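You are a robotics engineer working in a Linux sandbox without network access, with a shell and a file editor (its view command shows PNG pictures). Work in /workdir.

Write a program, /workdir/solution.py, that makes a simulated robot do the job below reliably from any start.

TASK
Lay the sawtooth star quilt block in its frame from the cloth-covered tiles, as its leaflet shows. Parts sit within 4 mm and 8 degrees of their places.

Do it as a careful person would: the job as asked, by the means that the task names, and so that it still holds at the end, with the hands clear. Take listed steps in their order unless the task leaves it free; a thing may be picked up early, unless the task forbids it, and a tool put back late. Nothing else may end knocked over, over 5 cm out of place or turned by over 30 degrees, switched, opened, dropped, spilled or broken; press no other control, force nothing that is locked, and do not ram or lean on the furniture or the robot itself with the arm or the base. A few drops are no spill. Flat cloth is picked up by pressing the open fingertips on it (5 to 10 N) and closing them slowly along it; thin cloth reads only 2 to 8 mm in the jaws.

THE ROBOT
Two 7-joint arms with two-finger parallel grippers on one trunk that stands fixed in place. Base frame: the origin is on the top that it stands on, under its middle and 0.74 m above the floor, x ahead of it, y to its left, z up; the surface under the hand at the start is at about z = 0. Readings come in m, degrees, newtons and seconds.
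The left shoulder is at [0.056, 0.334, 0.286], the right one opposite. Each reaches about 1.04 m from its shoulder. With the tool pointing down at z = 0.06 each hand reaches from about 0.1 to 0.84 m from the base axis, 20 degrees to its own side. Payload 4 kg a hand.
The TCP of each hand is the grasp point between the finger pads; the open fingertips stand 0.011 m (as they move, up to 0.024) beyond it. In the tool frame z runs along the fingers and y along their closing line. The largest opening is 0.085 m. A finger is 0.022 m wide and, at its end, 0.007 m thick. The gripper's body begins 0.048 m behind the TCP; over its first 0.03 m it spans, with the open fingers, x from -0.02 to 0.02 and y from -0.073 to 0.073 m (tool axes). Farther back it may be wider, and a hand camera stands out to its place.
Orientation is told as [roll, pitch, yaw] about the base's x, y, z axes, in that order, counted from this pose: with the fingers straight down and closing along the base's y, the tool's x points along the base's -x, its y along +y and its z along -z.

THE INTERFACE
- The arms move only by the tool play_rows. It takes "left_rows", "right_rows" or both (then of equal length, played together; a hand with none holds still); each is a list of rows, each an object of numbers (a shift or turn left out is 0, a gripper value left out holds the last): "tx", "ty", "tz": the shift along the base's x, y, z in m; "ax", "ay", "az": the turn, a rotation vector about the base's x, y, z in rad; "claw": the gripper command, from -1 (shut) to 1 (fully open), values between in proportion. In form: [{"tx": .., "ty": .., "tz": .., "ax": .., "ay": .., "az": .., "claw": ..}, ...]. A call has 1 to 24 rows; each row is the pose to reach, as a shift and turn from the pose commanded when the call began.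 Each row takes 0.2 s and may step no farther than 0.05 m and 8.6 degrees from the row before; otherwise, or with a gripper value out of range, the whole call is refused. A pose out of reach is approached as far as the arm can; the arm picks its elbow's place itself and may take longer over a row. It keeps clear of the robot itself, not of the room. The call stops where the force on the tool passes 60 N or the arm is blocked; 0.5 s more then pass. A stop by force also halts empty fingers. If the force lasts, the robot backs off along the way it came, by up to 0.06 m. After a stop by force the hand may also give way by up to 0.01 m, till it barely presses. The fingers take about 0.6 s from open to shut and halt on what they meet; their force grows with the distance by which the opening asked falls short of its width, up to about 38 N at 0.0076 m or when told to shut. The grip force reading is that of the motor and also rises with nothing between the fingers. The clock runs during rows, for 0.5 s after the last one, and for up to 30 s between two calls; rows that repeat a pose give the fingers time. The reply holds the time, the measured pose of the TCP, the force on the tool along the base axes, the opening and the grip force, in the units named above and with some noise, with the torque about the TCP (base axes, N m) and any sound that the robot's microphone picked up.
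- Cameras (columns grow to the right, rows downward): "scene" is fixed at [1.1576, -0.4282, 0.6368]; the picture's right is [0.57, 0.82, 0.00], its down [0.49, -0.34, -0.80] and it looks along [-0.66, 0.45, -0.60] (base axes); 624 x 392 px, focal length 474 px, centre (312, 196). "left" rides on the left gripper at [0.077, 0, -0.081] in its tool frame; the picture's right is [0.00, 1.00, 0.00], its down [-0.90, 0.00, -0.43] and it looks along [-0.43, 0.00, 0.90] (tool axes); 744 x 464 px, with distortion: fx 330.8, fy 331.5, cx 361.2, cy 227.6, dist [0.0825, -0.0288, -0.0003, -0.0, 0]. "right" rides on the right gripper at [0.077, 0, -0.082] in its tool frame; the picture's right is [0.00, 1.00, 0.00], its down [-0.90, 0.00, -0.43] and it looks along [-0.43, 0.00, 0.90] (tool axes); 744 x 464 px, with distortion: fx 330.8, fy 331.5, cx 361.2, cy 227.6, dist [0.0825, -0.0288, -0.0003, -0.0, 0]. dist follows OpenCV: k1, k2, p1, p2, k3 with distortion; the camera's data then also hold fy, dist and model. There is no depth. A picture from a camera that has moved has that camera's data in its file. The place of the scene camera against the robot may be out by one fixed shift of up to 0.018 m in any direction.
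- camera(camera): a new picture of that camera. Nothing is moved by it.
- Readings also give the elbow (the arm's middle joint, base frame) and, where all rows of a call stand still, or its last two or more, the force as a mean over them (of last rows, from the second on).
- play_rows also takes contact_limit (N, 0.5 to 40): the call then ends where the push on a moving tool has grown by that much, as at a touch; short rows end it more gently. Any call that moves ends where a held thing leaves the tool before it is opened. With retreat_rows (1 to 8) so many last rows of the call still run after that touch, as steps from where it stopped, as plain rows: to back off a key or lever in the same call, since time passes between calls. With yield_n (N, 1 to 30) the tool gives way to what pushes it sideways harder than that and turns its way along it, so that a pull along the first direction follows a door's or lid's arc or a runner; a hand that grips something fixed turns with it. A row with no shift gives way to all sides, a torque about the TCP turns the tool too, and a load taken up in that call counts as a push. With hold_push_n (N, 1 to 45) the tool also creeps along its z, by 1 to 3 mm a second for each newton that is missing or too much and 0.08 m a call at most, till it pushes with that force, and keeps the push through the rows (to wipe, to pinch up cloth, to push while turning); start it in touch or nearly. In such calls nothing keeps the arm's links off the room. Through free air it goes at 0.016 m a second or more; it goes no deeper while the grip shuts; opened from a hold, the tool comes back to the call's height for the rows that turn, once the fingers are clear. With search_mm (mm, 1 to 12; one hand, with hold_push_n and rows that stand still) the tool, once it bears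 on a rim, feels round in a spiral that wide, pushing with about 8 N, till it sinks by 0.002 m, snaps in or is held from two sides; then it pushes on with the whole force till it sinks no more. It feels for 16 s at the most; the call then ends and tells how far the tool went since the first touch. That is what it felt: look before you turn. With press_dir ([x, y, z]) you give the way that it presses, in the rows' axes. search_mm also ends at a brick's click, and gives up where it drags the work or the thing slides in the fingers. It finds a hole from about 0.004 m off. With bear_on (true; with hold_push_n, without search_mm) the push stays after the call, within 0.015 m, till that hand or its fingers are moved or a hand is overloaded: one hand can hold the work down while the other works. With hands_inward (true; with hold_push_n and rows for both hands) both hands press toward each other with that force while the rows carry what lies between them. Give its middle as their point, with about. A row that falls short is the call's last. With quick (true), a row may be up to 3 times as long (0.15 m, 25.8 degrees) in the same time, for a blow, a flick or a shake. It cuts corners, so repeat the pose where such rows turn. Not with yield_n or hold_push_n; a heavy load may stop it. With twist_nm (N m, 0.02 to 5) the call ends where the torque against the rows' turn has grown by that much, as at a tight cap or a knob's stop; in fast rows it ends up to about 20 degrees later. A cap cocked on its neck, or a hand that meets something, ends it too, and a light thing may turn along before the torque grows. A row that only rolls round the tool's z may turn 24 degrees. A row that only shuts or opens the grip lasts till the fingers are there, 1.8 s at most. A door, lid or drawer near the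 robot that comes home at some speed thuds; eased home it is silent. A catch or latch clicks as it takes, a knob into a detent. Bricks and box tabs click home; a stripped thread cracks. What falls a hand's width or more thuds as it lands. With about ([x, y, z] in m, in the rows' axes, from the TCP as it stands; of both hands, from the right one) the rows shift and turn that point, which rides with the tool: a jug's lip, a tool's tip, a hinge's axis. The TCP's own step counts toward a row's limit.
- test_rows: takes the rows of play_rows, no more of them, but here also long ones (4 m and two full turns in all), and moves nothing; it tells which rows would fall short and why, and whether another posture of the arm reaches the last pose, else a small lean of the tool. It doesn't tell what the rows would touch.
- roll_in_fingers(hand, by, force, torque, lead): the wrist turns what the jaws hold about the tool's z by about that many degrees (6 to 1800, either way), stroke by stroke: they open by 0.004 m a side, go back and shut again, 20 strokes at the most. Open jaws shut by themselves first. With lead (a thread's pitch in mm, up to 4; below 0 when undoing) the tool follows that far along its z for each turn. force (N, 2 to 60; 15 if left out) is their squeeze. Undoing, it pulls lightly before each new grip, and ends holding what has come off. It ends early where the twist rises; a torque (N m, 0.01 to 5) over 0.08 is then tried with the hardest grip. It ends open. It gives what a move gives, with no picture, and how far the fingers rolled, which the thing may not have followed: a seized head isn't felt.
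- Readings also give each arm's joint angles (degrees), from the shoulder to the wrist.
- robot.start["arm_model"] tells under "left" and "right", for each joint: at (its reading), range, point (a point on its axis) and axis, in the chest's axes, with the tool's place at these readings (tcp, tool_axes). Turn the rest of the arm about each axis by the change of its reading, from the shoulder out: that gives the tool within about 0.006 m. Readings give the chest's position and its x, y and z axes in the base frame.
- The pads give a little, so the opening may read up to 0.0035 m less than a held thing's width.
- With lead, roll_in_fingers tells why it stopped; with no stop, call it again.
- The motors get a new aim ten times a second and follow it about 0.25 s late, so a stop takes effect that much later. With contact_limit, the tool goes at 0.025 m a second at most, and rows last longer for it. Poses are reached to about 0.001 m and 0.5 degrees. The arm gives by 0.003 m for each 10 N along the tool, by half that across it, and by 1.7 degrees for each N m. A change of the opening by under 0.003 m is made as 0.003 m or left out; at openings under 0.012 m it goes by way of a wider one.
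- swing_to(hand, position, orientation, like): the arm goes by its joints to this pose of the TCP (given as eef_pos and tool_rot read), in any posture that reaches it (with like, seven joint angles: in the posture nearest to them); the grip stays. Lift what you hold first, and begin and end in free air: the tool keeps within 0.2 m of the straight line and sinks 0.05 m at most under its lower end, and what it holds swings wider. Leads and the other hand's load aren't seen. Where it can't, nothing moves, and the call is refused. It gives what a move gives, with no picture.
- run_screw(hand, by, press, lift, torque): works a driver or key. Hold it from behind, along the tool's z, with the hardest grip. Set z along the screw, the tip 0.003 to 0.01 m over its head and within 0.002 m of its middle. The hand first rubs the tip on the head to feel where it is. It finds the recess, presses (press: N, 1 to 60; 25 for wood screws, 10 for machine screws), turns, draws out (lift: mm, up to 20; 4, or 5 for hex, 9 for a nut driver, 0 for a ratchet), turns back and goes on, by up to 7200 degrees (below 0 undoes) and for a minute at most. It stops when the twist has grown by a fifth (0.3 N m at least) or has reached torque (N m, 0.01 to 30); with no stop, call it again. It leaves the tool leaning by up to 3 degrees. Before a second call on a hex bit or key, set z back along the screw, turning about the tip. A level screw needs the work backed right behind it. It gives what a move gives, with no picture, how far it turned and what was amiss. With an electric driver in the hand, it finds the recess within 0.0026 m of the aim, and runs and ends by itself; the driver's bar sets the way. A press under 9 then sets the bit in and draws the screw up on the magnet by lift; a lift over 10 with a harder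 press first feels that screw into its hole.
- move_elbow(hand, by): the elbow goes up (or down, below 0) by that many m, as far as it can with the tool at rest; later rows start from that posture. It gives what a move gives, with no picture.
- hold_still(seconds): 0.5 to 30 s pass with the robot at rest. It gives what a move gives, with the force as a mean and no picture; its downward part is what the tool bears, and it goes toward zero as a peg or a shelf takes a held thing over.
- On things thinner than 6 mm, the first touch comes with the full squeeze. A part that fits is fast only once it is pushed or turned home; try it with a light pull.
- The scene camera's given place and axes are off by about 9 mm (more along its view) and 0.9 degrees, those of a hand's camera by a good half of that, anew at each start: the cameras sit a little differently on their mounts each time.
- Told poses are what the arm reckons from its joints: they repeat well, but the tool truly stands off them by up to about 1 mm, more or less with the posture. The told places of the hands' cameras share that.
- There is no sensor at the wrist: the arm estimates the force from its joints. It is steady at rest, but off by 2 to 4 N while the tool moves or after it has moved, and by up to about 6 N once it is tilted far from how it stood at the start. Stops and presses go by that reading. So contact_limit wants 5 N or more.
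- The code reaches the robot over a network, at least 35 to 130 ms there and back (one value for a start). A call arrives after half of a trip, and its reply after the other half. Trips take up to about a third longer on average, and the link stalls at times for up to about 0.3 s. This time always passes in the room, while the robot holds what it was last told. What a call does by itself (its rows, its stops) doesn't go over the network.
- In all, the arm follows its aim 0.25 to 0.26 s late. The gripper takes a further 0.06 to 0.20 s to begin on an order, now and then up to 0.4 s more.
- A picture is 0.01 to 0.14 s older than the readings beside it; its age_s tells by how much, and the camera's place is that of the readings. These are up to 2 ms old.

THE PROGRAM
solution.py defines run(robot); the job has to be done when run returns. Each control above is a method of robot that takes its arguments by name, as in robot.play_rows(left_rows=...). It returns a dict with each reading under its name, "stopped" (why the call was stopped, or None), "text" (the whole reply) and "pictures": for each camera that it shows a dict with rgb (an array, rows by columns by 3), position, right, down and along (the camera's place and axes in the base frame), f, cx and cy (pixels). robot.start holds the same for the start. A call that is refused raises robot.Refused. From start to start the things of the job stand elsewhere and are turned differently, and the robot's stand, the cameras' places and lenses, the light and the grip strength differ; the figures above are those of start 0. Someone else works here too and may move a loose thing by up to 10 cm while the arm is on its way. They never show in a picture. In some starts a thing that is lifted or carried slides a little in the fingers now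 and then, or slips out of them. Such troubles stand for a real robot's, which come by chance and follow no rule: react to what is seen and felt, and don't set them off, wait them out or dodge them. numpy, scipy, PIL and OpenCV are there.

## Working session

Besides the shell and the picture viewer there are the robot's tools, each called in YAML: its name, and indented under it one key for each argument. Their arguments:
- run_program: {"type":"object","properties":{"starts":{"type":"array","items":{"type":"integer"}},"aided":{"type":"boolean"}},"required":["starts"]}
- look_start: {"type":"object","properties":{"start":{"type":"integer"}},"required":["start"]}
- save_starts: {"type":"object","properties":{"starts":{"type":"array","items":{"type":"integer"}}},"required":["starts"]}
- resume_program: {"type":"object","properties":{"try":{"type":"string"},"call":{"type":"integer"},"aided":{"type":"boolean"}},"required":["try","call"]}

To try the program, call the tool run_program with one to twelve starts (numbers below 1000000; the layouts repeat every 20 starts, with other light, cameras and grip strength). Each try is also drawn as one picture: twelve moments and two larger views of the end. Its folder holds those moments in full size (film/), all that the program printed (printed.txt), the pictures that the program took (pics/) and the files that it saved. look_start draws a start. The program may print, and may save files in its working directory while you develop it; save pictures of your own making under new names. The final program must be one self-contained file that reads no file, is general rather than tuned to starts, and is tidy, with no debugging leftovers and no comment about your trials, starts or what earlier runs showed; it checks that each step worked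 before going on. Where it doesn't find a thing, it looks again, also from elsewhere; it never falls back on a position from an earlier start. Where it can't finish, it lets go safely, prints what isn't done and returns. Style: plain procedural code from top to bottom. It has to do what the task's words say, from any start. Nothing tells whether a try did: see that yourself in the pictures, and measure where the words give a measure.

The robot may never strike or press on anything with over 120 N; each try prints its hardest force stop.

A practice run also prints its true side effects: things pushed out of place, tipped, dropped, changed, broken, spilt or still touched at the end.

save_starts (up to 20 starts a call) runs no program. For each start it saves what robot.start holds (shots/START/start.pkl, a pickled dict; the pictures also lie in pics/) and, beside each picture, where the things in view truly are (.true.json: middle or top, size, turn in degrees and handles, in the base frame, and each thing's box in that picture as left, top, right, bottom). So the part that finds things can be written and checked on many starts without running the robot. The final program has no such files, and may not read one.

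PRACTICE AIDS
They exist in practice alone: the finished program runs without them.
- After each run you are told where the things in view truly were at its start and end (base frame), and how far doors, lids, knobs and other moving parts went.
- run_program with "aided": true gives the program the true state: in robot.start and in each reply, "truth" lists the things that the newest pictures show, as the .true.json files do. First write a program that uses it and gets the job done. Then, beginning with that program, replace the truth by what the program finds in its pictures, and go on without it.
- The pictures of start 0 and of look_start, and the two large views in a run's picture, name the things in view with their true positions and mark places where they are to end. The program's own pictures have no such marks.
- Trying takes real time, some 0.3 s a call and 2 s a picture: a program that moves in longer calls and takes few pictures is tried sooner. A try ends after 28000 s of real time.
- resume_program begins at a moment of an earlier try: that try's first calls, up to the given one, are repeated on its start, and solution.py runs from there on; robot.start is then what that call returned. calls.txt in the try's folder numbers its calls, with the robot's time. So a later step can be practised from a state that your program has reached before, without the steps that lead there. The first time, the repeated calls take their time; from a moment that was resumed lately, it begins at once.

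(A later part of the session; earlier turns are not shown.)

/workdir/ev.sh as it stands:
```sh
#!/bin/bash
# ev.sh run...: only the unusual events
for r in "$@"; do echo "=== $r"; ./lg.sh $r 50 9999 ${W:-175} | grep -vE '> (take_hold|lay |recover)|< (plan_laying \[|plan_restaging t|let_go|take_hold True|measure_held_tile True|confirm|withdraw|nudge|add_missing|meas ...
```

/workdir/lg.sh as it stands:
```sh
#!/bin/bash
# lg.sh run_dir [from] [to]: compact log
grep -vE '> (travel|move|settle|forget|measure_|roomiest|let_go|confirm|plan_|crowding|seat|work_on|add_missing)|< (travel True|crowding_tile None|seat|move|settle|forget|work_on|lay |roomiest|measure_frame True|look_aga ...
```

```bash
cd /workdir && find runs -name replies.pkl | xargs ls -la | head -40; ./lg.sh 012_start238 520 9999 200 | grep -E 'take_hold|Setback|stop' | awk '{c++; if (c<4 || c%10==0) print}' | head -24; ./lg.sh 012_start238 1900 9999 180 | tail -32 | head -14; echo; W=190 ./ev.sh 012_start218 | grep -v test_rows | head -70
```

```text
-rw-r--r-- 1 agent agent 32312872 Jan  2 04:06 runs/007_start1/replies.pkl
-rw-r--r-- 1 agent agent 37991715 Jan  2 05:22 runs/009_start11/replies.pkl
-rw-r--r-- 1 agent agent 37668410 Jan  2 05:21 runs/009_start14/replies.pkl
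-rw-r--r-- 1 agent agent 39428114 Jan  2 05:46 runs/010_start101/replies.pkl
-rw-r--r-- 1 agent agent 37745019 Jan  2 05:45 runs/010_start103/replies.pkl
-rw-r--r-- 1 agent agent 39190701 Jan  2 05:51 runs/010_start104/replies.pkl
-rw-r--r-- 1 agent agent 35612674 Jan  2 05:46 runs/010_start109/replies.pkl
-rw-r--r-- 1 agent agent 39042955 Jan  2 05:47 runs/010_start113/replies.pkl
-rw-r--r-- 1 agent agent 39110551 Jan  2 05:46 runs/010_start115/replies.pkl
-rw-r--r-- 1 agent agent 40610343 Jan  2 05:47 runs/010_start116/replies.pkl
-rw-r--r-- 1 agent agent 39127244 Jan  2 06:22 runs/011_start201/replies.pkl
-rw-r--r-- 1 agent agent 39960803 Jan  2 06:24 runs/011_start202/replies.pkl
-rw-r--r-- 1 agent agent 34431905 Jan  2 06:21 runs/011_start203/replies.pkl
-rw-r--r-- 1 agent agent 37444892 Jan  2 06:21 runs/011_start204/replies.pkl
-rw-r--r-- 1 agent agent 35828068 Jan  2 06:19 runs/011_start206/replies.pkl
-rw-r--r-- 1 agent agent 37474645 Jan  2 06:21 runs/011_start208/replies.pkl
-rw-r--r-- 1 agent agent 37941384 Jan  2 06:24 runs/011_start210/replies.pkl
-rw-r--r-- 1 agent agent 34623873 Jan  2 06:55 runs/012_start209/replies.pkl
-rw-r--r-- 1 agent agent 36771157 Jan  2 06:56 runs/012_start213/replies.pkl
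-rw-r--r-- 1 agent agent 38030461 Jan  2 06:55 runs/012_start214/replies.pkl
-rw-r--r-- 1 agent agent 40278086 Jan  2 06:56 runs/012_start215/replies.pkl
-rw-r--r-- 1 agent agent 35833932 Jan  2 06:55 runs/012_start216/replies.pkl
-rw-r--r-- 1 agent agent 35457305 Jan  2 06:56 runs/012_start219/replies.pkl
-rw-r--r-- 1 agent agent 38680938 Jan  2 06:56 runs/012_start232/replies.pkl
[ 521.0 n 303 pic 87] > take_hold cream(534.5,-140.4,17.9 yaw-17.7 tilt121.0 q0.80) tool(17.9,31.0,4.0 yaw-30 lean90)
[ 538.8 n 312 pic 90] < take_hold False cream(534.0,-139.8,17.7 yaw-16.9 tilt120.2 q0.18) cpu7.2
[ 552.6 n 321 pic 93] > take_hold cream(534.6,-140.4,17.8 yaw-18.1 tilt120.8 q0.83) tool(17.9,31.0,4.0 yaw-30 lean90)
[ 678.7 n 384 pic114] < take_hold False cream(534.2,-140.1,18.0 yaw-17.6 tilt121.3 q0.00) cpu6.8
[ 805.7 n 460 pic138] > take_hold cream(533.5,-140.7,18.1 yaw-16.0 tilt121.8 q0.78) tool(17.9,31.0,4.0 yaw-30 lean90)
[ 986.8 n 551 pic168] > take_hold cream(533.9,-140.6,18.0 yaw-17.5 tilt121.3 q0.77) tool(17.9,31.0,4.0 yaw-30 lean90)
[ 1164.7 n 641 pic198] > take_hold cream(534.0,-140.6,17.9 yaw-17.4 tilt121.2 q0.78) tool(17.9,31.0,4.0 yaw-30 lean90)
[ 1345.4 n 731 pic228] > take_hold cream(534.0,-140.7,17.9 yaw-17.6 tilt121.1 q0.80) tool(17.9,31.0,4.0 yaw-30 lean90)
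[ 1491.5 n 821 pic258] > take_hold cream(534.3,-140.6,17.9 yaw-17.4 tilt121.1 q0.79) tool(17.9,31.0,4.0 yaw-30 lean90)
[ 1644.3 n 911 pic288] > take_hold cream(534.2,-140.6,17.9 yaw-17.1 tilt120.9 q0.79) tool(17.9,31.0,4.0 yaw-30 lean90)
[ 1818.1 n1002 pic318] > take_hold cream(534.0,-140.6,17.9 yaw-17.1 tilt121.1 q0.83) tool(17.9,31.0,4.0 yaw-30 lean90)
[ 1968.5 n1092 pic348] > take_hold cream(533.8,-140.6,18.0 yaw-17.5 tilt121.3 q0.76) tool(17.9,31.0,4.0 yaw-30 lean90)
[ 2025.7 n1119 pic357] < take_hold False cream(534.1,-140.3,17.9 yaw-17.5 tilt121.2 q0.00) cpu6.7
[ 2025.7 n1119 pic357] > inspect cream(535.5,-139.3,23.1 yaw-16.1 tilt121.5 q0.89)
[ 2039.0 n1128 pic360] < add_missing_tiles None 17 tiles: yellow(721.0,105.0,8.0 yaw30.2 tilt0.0 q0.82) red(247.3,36.2,8.0 yaw5.8 tilt0.0 q0.83) red(399.6,57.6,8.0 yaw-87.1 tilt0.0
[ 2039.0 n1128 pic360] < plan_laying None 
[ 2039.0 n1128 pic360] < plan_restaging tool(17.9,31.0,4.0 yaw-30 lean90) cpu2.1
[ 2039.0 n1128 pic360] > take_hold cream(533.9,-140.7,18.0 yaw-17.7 tilt121.4 q0.78) tool(17.9,31.0,4.0 yaw-30 lean90)
[ 2049.5 n1131 pic361] > look_again [0.5338, -0.1403, 0.0178]
[ 2055.4 n1137 pic363] < add_missing_tiles None 17 tiles: yellow(721.0,105.0,8.0 yaw30.2 tilt0.0 q0.82) red(247.3,36.2,8.0 yaw5.8 tilt0.0 q0.83) red(399.6,57.6,8.0 yaw-87.1 tilt0.0
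[ 2055.4 n1137 pic363] < take_hold False cream(533.8,-140.3,17.8 yaw-17.3 tilt120.8 q0.11) cpu7.4
[ 2055.4 n1137 pic363] > inspect cream(535.8,-139.2,23.1 yaw-16.4 tilt120.5 q0.82)
[ 2069.4 n1146 pic366] < add_missing_tiles None 17 tiles: yellow(721.0,105.0,8.0 yaw30.2 tilt0.0 q0.82) red(247.3,36.2,8.0 yaw5.8 tilt0.0 q0.83) red(399.6,57.6,8.0 yaw-87.1 tilt0.0
[ 2069.4 n1146 pic366] > withdraw
[ 2079.4 n1148 pic366] < withdraw None 
[ 2079.4 n1148 pic366] END frame(533.6,32.0,8.0 yaw-1.3 tilt0.0) board board(536.4,30.8,0.0 yaw-1.4 tilt0.0 q0.80) leaflet leaflet(530.7,207.2,-0.0 yaw0.7 tilt0.0 q0.85)

=== 012_start218
[ 163.7 n 118 pic 30] < plan_laying None 
[ 174.0 n 124 pic 31] > set_down
[ 286.4 n 202 pic 48] > inspect red(442.6,183.1,10.7 yaw-168.8 tilt84.1 q0.84)
[ 296.6 n 211 pic 51] < plan_laying None 
[ 311.4 n 217 pic 52] > set_down
[ 412.8 n 288 pic 67] stop: stopped in row 10 (right hand): the held thing left the tool; the commanded pose is now the measured one F [-1.1, -2.0, -0.8] at [0.3019, -0.0524, 0.0946]
[ 418.3 n 291 pic 67] > look_again [0.299, -0.0538, 0.0698]
[ 482.1 n 335 pic 76] stop: stopped in row 10 (right hand): the held thing left the tool; the commanded pose is now the measured one F [0.1, -1.3, -0.3] at [0.541, 0.03, 0.1329]
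[ 488.3 n 338 pic 76] > look_again [0.5418, 0.0384, 0.1094]
[ 493.3 n 344 pic 78] > inspect yellow(569.2,43.4,30.7 yaw75.9 tilt4.5 q0.44)
[ 551.5 n 356 pic 82] > look_again [0.5757, 0.0467, 0.0296]
[ 556.2 n 362 pic 84] < take_hold False yellow(575.7,46.7,29.6 yaw-12.9 tilt21.5 q0.31) cpu22.3
[ 556.2 n 362 pic 84] > inspect red(561.5,80.6,25.8 yaw91.1 tilt38.0 q0.43)
[ 584.5 n 371 pic 87] < plan_restaging None cpu1.4
[ 612.0 n 377 pic 88] > set_down
[ 632.0 n 390 pic 91] > set_down
[ 641.0 n 397 pic 93] < plan_laying None 
[ 641.0 n 397 pic 93] < plan_restaging None 
[ 642.5 n 399 pic 93] > look_again [0.6109, -0.1787, 0.0609]
[ 646.6 n 405 pic 95] > search cream
[ 696.3 n 456 pic112] ! search Setback: a cream tile is nowhere to be seen
[ 698.7 n 458 pic112] > look_again [0.7925, 0.13, 0.1813]
[ 707.1 n 465 pic114] > inspect red(610.7,-180.1,0.0 yaw-69.3 tilt0.0 q0.67)
```

View /workdir/runs/012_start238/film.png

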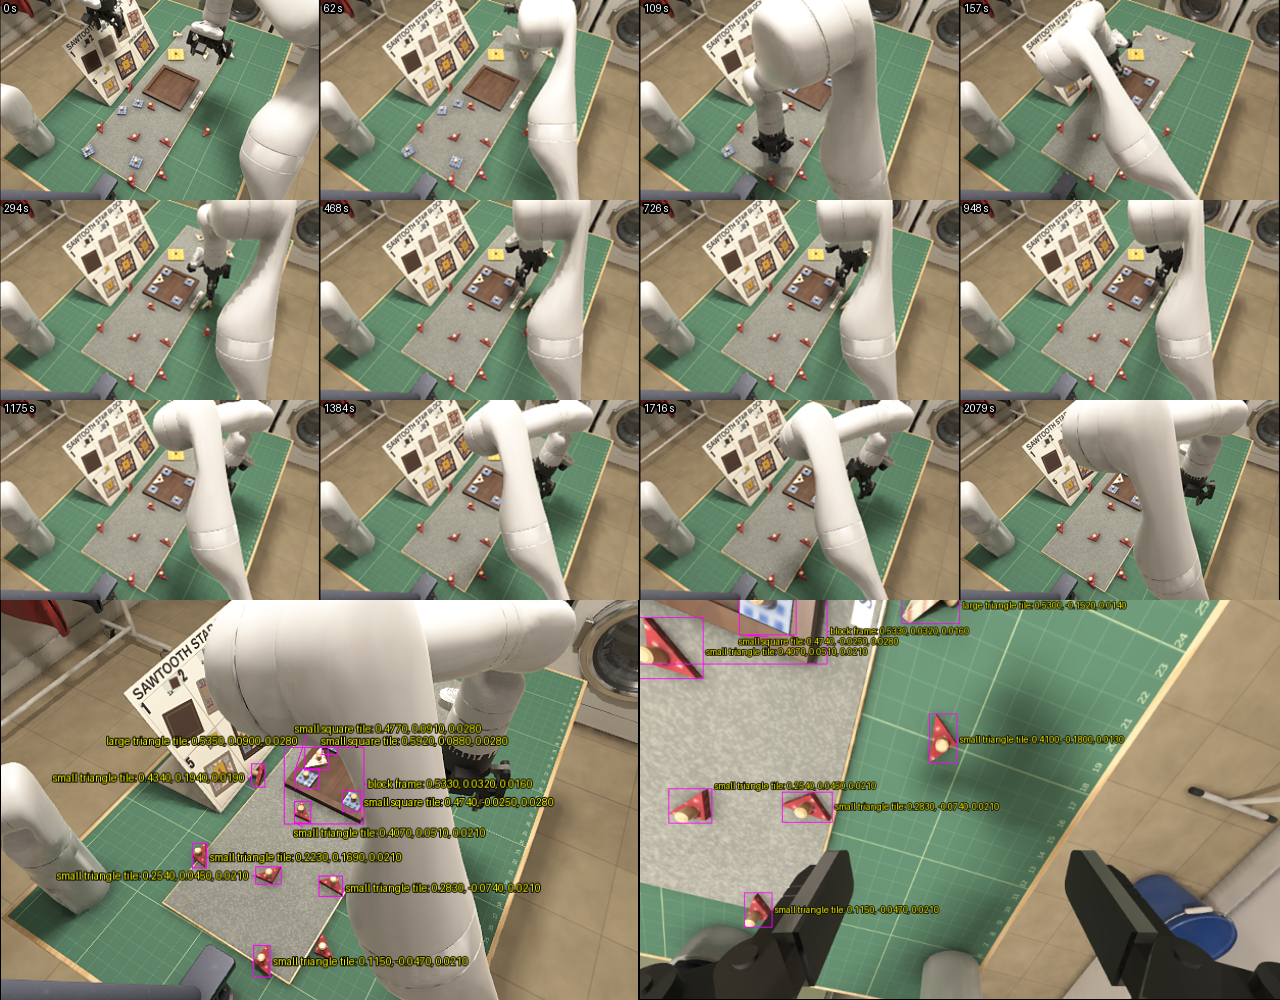

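```bash
cd /workdir && ./lg.sh 012_start218 465 770 420 | grep -v test_rows | sed -e 's/yaw//g' -e 's/tilt/t/g' | cut -c1-330; W=150 ./ev.sh 012_start217 012_start222 | grep -v test_rows | grep -vE 'plan_laying None|set_down'
```

```text
[ 469.0 n 325 pic 74] < let_go red(561.5,81.8,14.8 88.7 t0.0) 
[ 469.0 n 326 pic 75] < confirm None red(561.5,81.8,14.8 88.7 t0.0) inframe red(27.9,51.0,6.8 90.2 t0.0)
[ 469.0 n 326 pic 75] < plan_laying [tool(-5.6,0.0,38.4 0 lean20),yellow(0.0,0.0,7.0 0.0 t0.0)] 
[ 469.0 n 326 pic 75] > take_hold yellow(719.9,105.5,8.0 30.2 t0.0 q0.96) tool(-5.6,0.0,38.4 0 lean20)
[ 480.5 n 332 pic 76] < take_hold True yellow(719.9,105.4,8.0 30.2 t0.0 q0.94) held p[-7.9, 0.4, 38.4] r[177.2, -0.1, 31.2] world yellow(719.9,105.4,8.0 30.2 t0.0) w12.7
[ 482.1 n 333 pic 76] > lay yellow(0.0,0.0,7.0 0.0 t0.0)
[ 482.1 n 335 pic 76] stop: stopped in row 10 (right hand): the held thing left the tool; the commanded pose is now the measured one F [0.1, -1.3, -0.3] at [0.541, 0.03, 0.1329]
[ 484.6 n 335 pic 76] ! travel Setback: the tile slipped out of the fingers
[ 484.6 n 335 pic 76] ! lay Setback: the tile slipped out of the fingers
[ 484.6 n 335 pic 76] ! work_on Setback: the tile slipped out of the fingers
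[ 484.6 n 335 pic 76] > recover
[ 488.3 n 338 pic 76] > look_again [0.5418, 0.0384, 0.1094]
[ 493.3 n 344 pic 78] < add_missing_tiles None 12 tiles: yellow(569.2,43.4,30.7 75.9 t4.5 q0.44) cpu18.6
[ 493.3 n 344 pic 78] > inspect yellow(569.2,43.4,30.7 75.9 t4.5 q0.44)
[ 519.9 n 353 pic 81] < add_missing_tiles None 15 tiles: yellow(576.5,45.9,28.5 -12.3 t20.0 q0.50) red(574.7,4.5,25.9 71.7 t56.0 q0.54) cpu35.1
[ 519.9 n 353 pic 81] < plan_restaging tool(0.0,0.0,36.1 180 lean0) cpu1.2
[ 519.9 n 353 pic 81] > take_hold yellow(576.5,45.9,28.5 -12.3 t20.0 q0.50) tool(0.0,0.0,36.1 180 lean0)
[ 551.5 n 356 pic 82] > look_again [0.5757, 0.0467, 0.0296]
[ 556.2 n 362 pic 84] < add_missing_tiles None 14 tiles: yellow(571.8,47.5,37.4 -103.7 t7.0 q0.70) red(561.5,80.6,25.8 91.1 t38.0 q0.43) cpu21.4
[ 556.2 n 362 pic 84] < take_hold False yellow(575.7,46.7,29.6 -12.9 t21.5 q0.31) cpu22.3
[ 556.2 n 362 pic 84] > inspect red(561.5,80.6,25.8 91.1 t38.0 q0.43)
[ 584.5 n 371 pic 87] < add_missing_tiles None 15 tiles: yellow(571.8,47.5,37.4 -103.7 t7.0 q0.70) red(560.6,80.6,15.0 -45.9 t0.0 q0.62) cream(559.9,-64.4,29.2 -90.4 t157.2 q0.42) cpu16.0
[ 584.5 n 371 pic 87] < plan_restaging None cpu1.4
[ 584.5 n 371 pic 87] < plan_restaging tool(0.0,0.0,36.1 180 lean0) cpu1.8
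[ 584.5 n 371 pic 87] > take_hold yellow(571.8,47.5,37.4 -103.7 t7.0 q0.70) tool(0.0,0.0,36.1 180 lean0)
[ 610.6 n 376 pic 88] < take_hold True yellow(571.9,45.2,37.9 -103.0 t3.9 q0.57) held p[-0.4, -0.0, 37.2] r[0.1, 179.7, -0.2] world yellow(571.9,45.2,37.9 -103.0 t3.9) w12.7
[ 612.0 n 377 pic 88] > set_down
[ 614.3 n 380 pic 89] < measure_held_tile True held p[2.7, -0.2, 32.7] r[-2.1, -175.3, 0.2] world yellow(490.8,-178.0,60.5 -118.7 t4.4) w12.7
[ 620.7 n 383 pic 89] < let_go yellow(491.8,-177.2,3.2 -118.7 t4.8) 
[ 620.7 n 384 pic 90] < confirm None yellow(491.8,-177.2,3.2 -118.7 t4.8)
[ 620.7 n 384 pic 90] < plan_restaging tool(0.0,0.0,36.1 -170 lean0) cpu1.3
[ 620.7 n 384 pic 90] > take_hold red(560.7,80.4,15.0 -45.8 t0.0 q0.62) tool(0.0,0.0,36.1 -170 lean0)
[ 630.6 n 389 pic 91] < take_hold True red(560.0,81.2,15.0 -47.0 t0.0 q0.59) held p[-0.3, -0.6, 36.5] r[-15.8, 179.1, -0.0] world red(560.0,81.2,15.0 -47.0 t0.0) w12.7
[ 632.0 n 390 pic 91] > set_down
[ 634.3 n 393 pic 92] < measure_held_tile True held p[-0.9, -0.2, 36.5] r[-14.6, 179.2, -0.0] world red(610.6,-181.4,55.7 -69.3 t0.2) w12.7
[ 641.0 n 396 pic 92] < let_go red(610.5,-179.7,-0.1 -69.2 t0.1) 
[ 641.0 n 397 pic 93] < confirm None red(610.5,-179.7,-0.1 -69.2 t0.1)
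[ 641.0 n 397 pic 93] < plan_laying None 
[ 641.0 n 397 pic 93] < plan_restaging None 
[ 641.0 n 397 pic 93] ! work_on Setback: no cream tile can be taken
[ 641.0 n 397 pic 93] > recover
[ 642.5 n 399 pic 93] > look_again [0.6109, -0.1787, 0.0609]
[ 646.6 n 405 pic 95] < add_missing_tiles None 14 tiles: yellow(490.6,-178.1,0.0 -118.9 t0.0 q0.92) red(610.7,-180.1,0.0 -69.3 t0.0 q0.67) cpu8.4
[ 646.6 n 405 pic 95] > search cream
[ 676.7 n 432 pic104] < add_missing_tiles None 17 tiles: yellow(490.6,-178.1,0.0 -118.9 t0.0 q0.92) red(610.7,-180.1,0.0 -69.3 t0.0 q0.67)
[ 696.3 n 456 pic112] < add_missing_tiles None 17 tiles: yellow(490.6,-178.1,0.0 -118.9 t0.0 q0.92) red(610.7,-180.1,0.0 -69.3 t0.0 q0.67)
[ 696.3 n 456 pic112] ! search Setback: a cream tile is nowhere to be seen
[ 696.3 n 456 pic112] ! work_on Setback: a cream tile is nowhere to be seen
[ 696.3 n 456 pic112] > recover
[ 698.7 n 458 pic112] > look_again [0.7925, 0.13, 0.1813]
[ 707.1 n 465 pic114] < add_missing_tiles None 17 tiles: yellow(490.6,-178.1,0.0 -118.9 t0.0 q0.92) red(610.7,-180.1,0.0 -69.3 t0.0 q0.67)
[ 707.1 n 465 pic114] > inspect red(610.7,-180.1,0.0 -69.3 t0.0 q0.67)
[ 716.0 n 474 pic117] < add_missing_tiles None 17 tiles: yellow(490.6,-178.1,0.0 -118.9 t0.0 q0.92) red(609.8,-179.8,0.0 65.7 t0.0 q0.79)
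[ 716.0 n 474 pic117] < plan_laying [tool(0.0,0.0,36.1 -80 lean0),red(26.9,49.1,7.0 90.0 t0.0)] 
[ 716.0 n 474 pic117] > take_hold red(609.8,-179.8,0.0 65.7 t0.0 q0.79) tool(0.0,0.0,36.1 -80 lean0)
[ 724.4 n 479 pic118] < take_hold True red(609.8,-179.9,0.0 65.9 t0.0 q0.99) held p[-0.3, 0.2, 35.8] r[-137.7, 115.9, -0.0] world red(609.8,-179.9,0.0 65.9 t0.0) w12.7
[ 726.0 n 480 pic118] > lay red(26.9,49.1,7.0 90.0 t0.0)
[ 728.3 n 483 pic119] < measure_held_tile True held p[-0.6, 0.1, 35.8] r[-137.3, 116.4, -0.0] world red(560.0,80.1,55.7 88.9 t0.2) w12.7
[ 735.4 n 487 pic119] < let_go red(561.0,81.5,15.0 88.8 t0.2) 
[ 735.4 n 488 pic120] < confirm None red(561.0,81.5,15.0 88.8 t0.2) inframe red(28.1,50.9,7.0 90.2 t0.2)
[ 735.4 n 488 pic120] < plan_laying [tool(0.0,0.0,36.1 90 lean0),yellow(0.0,0.0,7.0 0.0 t0.0)] 
[ 735.4 n 488 pic120] > take_hold yellow(490.6,-178.1,0.0 -118.9 t0.0 q0.92) tool(0.0,0.0,36.1 90 lean0)
[ 743.5 n 493 pic121] < take_hold True yellow(490.2,-177.7,0.0 -118.9 t0.0 q0.95) held p[-0.6, 0.3, 36.2] r[-127.3, -127.2, -0.1] world yellow(490.2,-177.7,0.0 -118.9 t0.0) w12.7
[ 745.1 n 494 pic121] > lay yellow(0.0,0.0,7.0 0.0 t0.0)
[ 747.2 n 497 pic122] < measure_held_tile True held p[0.1, 0.3, 34.8] r[127.4, 127.2, 0.2] world yellow(532.4,31.4,57.4 -91.2 t0.2) w12.7
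[ 754.4 n 501 pic122] < let_go yellow(532.0,30.9,16.3 -91.3 t0.1) 
[ 754.4 n 502 pic123] < confirm None yellow(532.0,30.9,16.3 -91.3 t0.1) inframe yellow(0.1,-0.6,8.3 -89.9 t0.1)
[ 760.3 n 508 pic125] < add_missing_tiles None 17 tiles: 
[ 760.3 n 508 pic125] < measure_block True blue(-57.7,58.3,7.0 -0.1 t0.0)0.64 blue(-57.3,-57.5,7.0 90.8 t0.0)0.70 cream(0.3,61.4,7.0 -179.8 t0.0)0.96 cream(0.7,-61.0,7.0 0.0 t0.0)0.76 cream(-61.1,0.1,7.0 -90.3 t0.0)0.89 red(-27.0,-50.1,7.0 -90.0 t0.0)0.92 red(-50.1,-28.0,7.0 90.6 t0.0)0.87 red(28.4,-50.3,7.0 -179.8 t0.0)0.99 red
[ 760.3 n 508 pic125] > withdraw
[ 765.3 n 510 pic125] < withdraw None 
[ 765.3 n 510 pic125] END frame(531.8,31.7,8.0 -1.4 t0.0) board board(532.8,31.6,0.0 -1.3 t0.0 q0.79) leaflet leaflet(529.8,207.4,-0.0 0.6 t0.0 q0.87)
[ 765.3 n 510 pic125] blue(475.6,91.4,15.0 -1.5 t0.0 q0.64) inframe blue(-57.7,58.3,7.0 -0.1 t0.0)
[ 765.3 n 510 pic125] blue(473.1,-24.3,15.0 89.4 t0.0 q0.70) inframe blue(-57.3,-57.5,7.0 90.8 t0.0)
[ 765.3 n 510 pic125] cream(533.7,93.1,15.0 178.8 t0.0 q0.96) inframe cream(0.3,61.4,7.0 -179.8 t0.0)
[ 765.3 n 510 pic125] cream(531.0,-29.3,15.0 -1.4 t0.0 q0.76) inframe cream(0.7,-61.0,7.0 0.0 t0.0)
[ 765.3 n 510 pic125] cream(470.7,33.4,15.0 -91.7 t0.0 q0.89) inframe cream(-61.1,0.1,7.0 -90.3 t0.0)
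[ 765.3 n 510 pic125] red(503.6,-17.7,15.0 -91.5 t0.0 q0.92) inframe red(-27.0,-50.1,7.0 -90.0 t0.0)
[ 765.3 n 510 pic125] red(481.0,5.0,15.0 89.2 t0.0 q0.87) inframe red(-50.1,-28.0,7.0 90.6 t0.0)
[ 765.3 n 510 pic125] red(558.9,-19.3,15.0 178.8 t0.0 q0.99) inframe red(28.4,-50.3,7.0 -179.8 t0.0)
[ 765.3 n 510 pic125] red(482.3,61.2,15.0 178.6 t0.0 q0.86) inframe red(-50.2,28.3,7.0 180.0 t0.0)
[ 765.3 n 510 pic125] red(505.5,83.2,15.0 -1.2 t0.0 q0.91) inframe red(-27.6,50.8,7.0 0.2 t0.0)
[ 765.3 n 510 pic125] blue(588.6,-27.6,15.0 -1.3 t0.0 q0.63) inframe blue(58.2,-57.9,7.0 0.1 t0.0)
[ 765.3 n 510 pic125] blue(591.5,88.1,15.0 -1.3 t0.0 q0.61) inframe blue(58.3,57.8,7.0 0.1 t0.0)
[ 765.3 n 510 pic125] cream(592.9,30.7,15.0 88.6 t0.0 q0.95) inframe cream(61.1,0.5,7.0 90.1 t0.0)
[ 765.3 n 510 pic125] red(582.1,2.6,15.0 -1.8 t0.0 q0.96) inframe red(51.0,-27.8,7.0 -0.3 t0.0)
[ 765.3 n 510 pic125] red(583.1,58.5,15.0 -91.3 t0.0 q0.99) inframe red(50.6,28.1,7.0 -89.9 t0.0)
[ 765.3 n 510 pic125] red(561.4,81.8,15.0 87.8 t0.0 q0.91) inframe red(28.4,50.8,7.0 89.3 t0.0)
[ 765.3 n 510 pic125] yellow(531.7,31.6,15.0 -91.1 t0.0 q0.87) inframe yellow(-0.1,-0.1,7.0 -89.7 t0.0)
[ 765.3 n 510 pic125] real seconds 1673.3010895252228
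=== 012_start217
[ 246.4 n 163 pic 39] > look_again [0.4902, -0.1778, 0.0]
[ 280.2 n 189 pic 45] stop: stopped in row 5 (right hand): the held thing left the tool; the commanded pose is now the measured one F [-0.2, 1.8, 2.5]
[ 285.7 n 192 pic 45] > look_again [0.9085, -0.1138, 0.0806]
=== 012_start222
[ 68.6 n 55 pic 16] stop: stopped in row 4 (right hand): the held thing left the tool; the commanded pose is now the measured one F [-0.9, -0.7, 1.7] 
[ 73.0 n 58 pic 16] > look_again [0.4862, 0.12, 0.0669]
[ 82.8 n 67 pic 19] > look_again [0.4391, 0.1077, 0.0169]
[ 87.3 n 73 pic 21] < take_hold False blue(439.1,107.7,16.9 yaw11.0 tilt28.4 q0.00) 
[ 394.2 n 285 pic 66] > inspect red(96.5,163.0,10.8 yaw115.9 tilt89.0 q0.94)
[ 397.5 n 298 pic 67] < travel False tool(114.8,166.0,108.6 yaw-180 lean5)
[ 416.5 n 312 pic 70] stop: stopped in row 6 (right hand): the held thing left the tool; the commanded pose is now the measured one F [-1.2, -0.7, 1.7
[ 422.3 n 315 pic 70] > look_again [0.2443, 0.0488, 0.0645]
[ 427.0 n 321 pic 72] > inspect red(206.0,86.8,20.6 yaw87.6 tilt105.3 q0.75)
[ 462.3 n 343 pic 78] > inspect red(493.4,-181.4,21.1 yaw0.7 tilt92.1 q0.86)
```

```bash
cd /workdir && sed -n 136,162p runs/012_start238/calls.txt | cut -c1-120; sed -n 333,345p runs/012_start218/calls.txt | cut -c1-100; grep -n "calls" runs/012_start238/calls.txt | head -3; head -3 runs/012_start238/calls.txt
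```

```text
136 194.1 s play_rows
137 195.9 s play_rows
138 197.5 s play_rows
139 197.6 s test_rows
140 198.9 s play_rows
141 200.7 s play_rows
142 200.7 s test_rows
143 201.9 s play_rows
144 202.1 s test_rows
145 203.5 s play_rows
146 203.6 s camera
147 203.7 s test_rows
148 205.9 s play_rows
149 206.0 s camera
150 214.7 s test_rows
151 217.3 s play_rows
152 217.4 s camera
153 217.5 s test_rows
154 219.7 s play_rows
155 219.8 s camera
156 219.9 s test_rows
157 222.5 s play_rows
158 222.6 s camera
159 252.6 s test_rows
160 255.6 s play_rows
161 255.7 s camera
162 256.0 s test_rows
333 482.1 s play_rows
334 482.3 s test_rows
335 484.6 s play_rows
336 486.2 s play_rows
337 486.4 s test_rows
338 488.3 s play_rows
339 488.7 s test_rows
340 490.4 s play_rows
341 490.5 s camera
342 490.7 s test_rows
343 493.3 s play_rows
344 493.3 s camera
345 512.5 s test_rows
1 1.8 s play_rows
2 10.6 s swing_to
3 10.7 s test_rows
```

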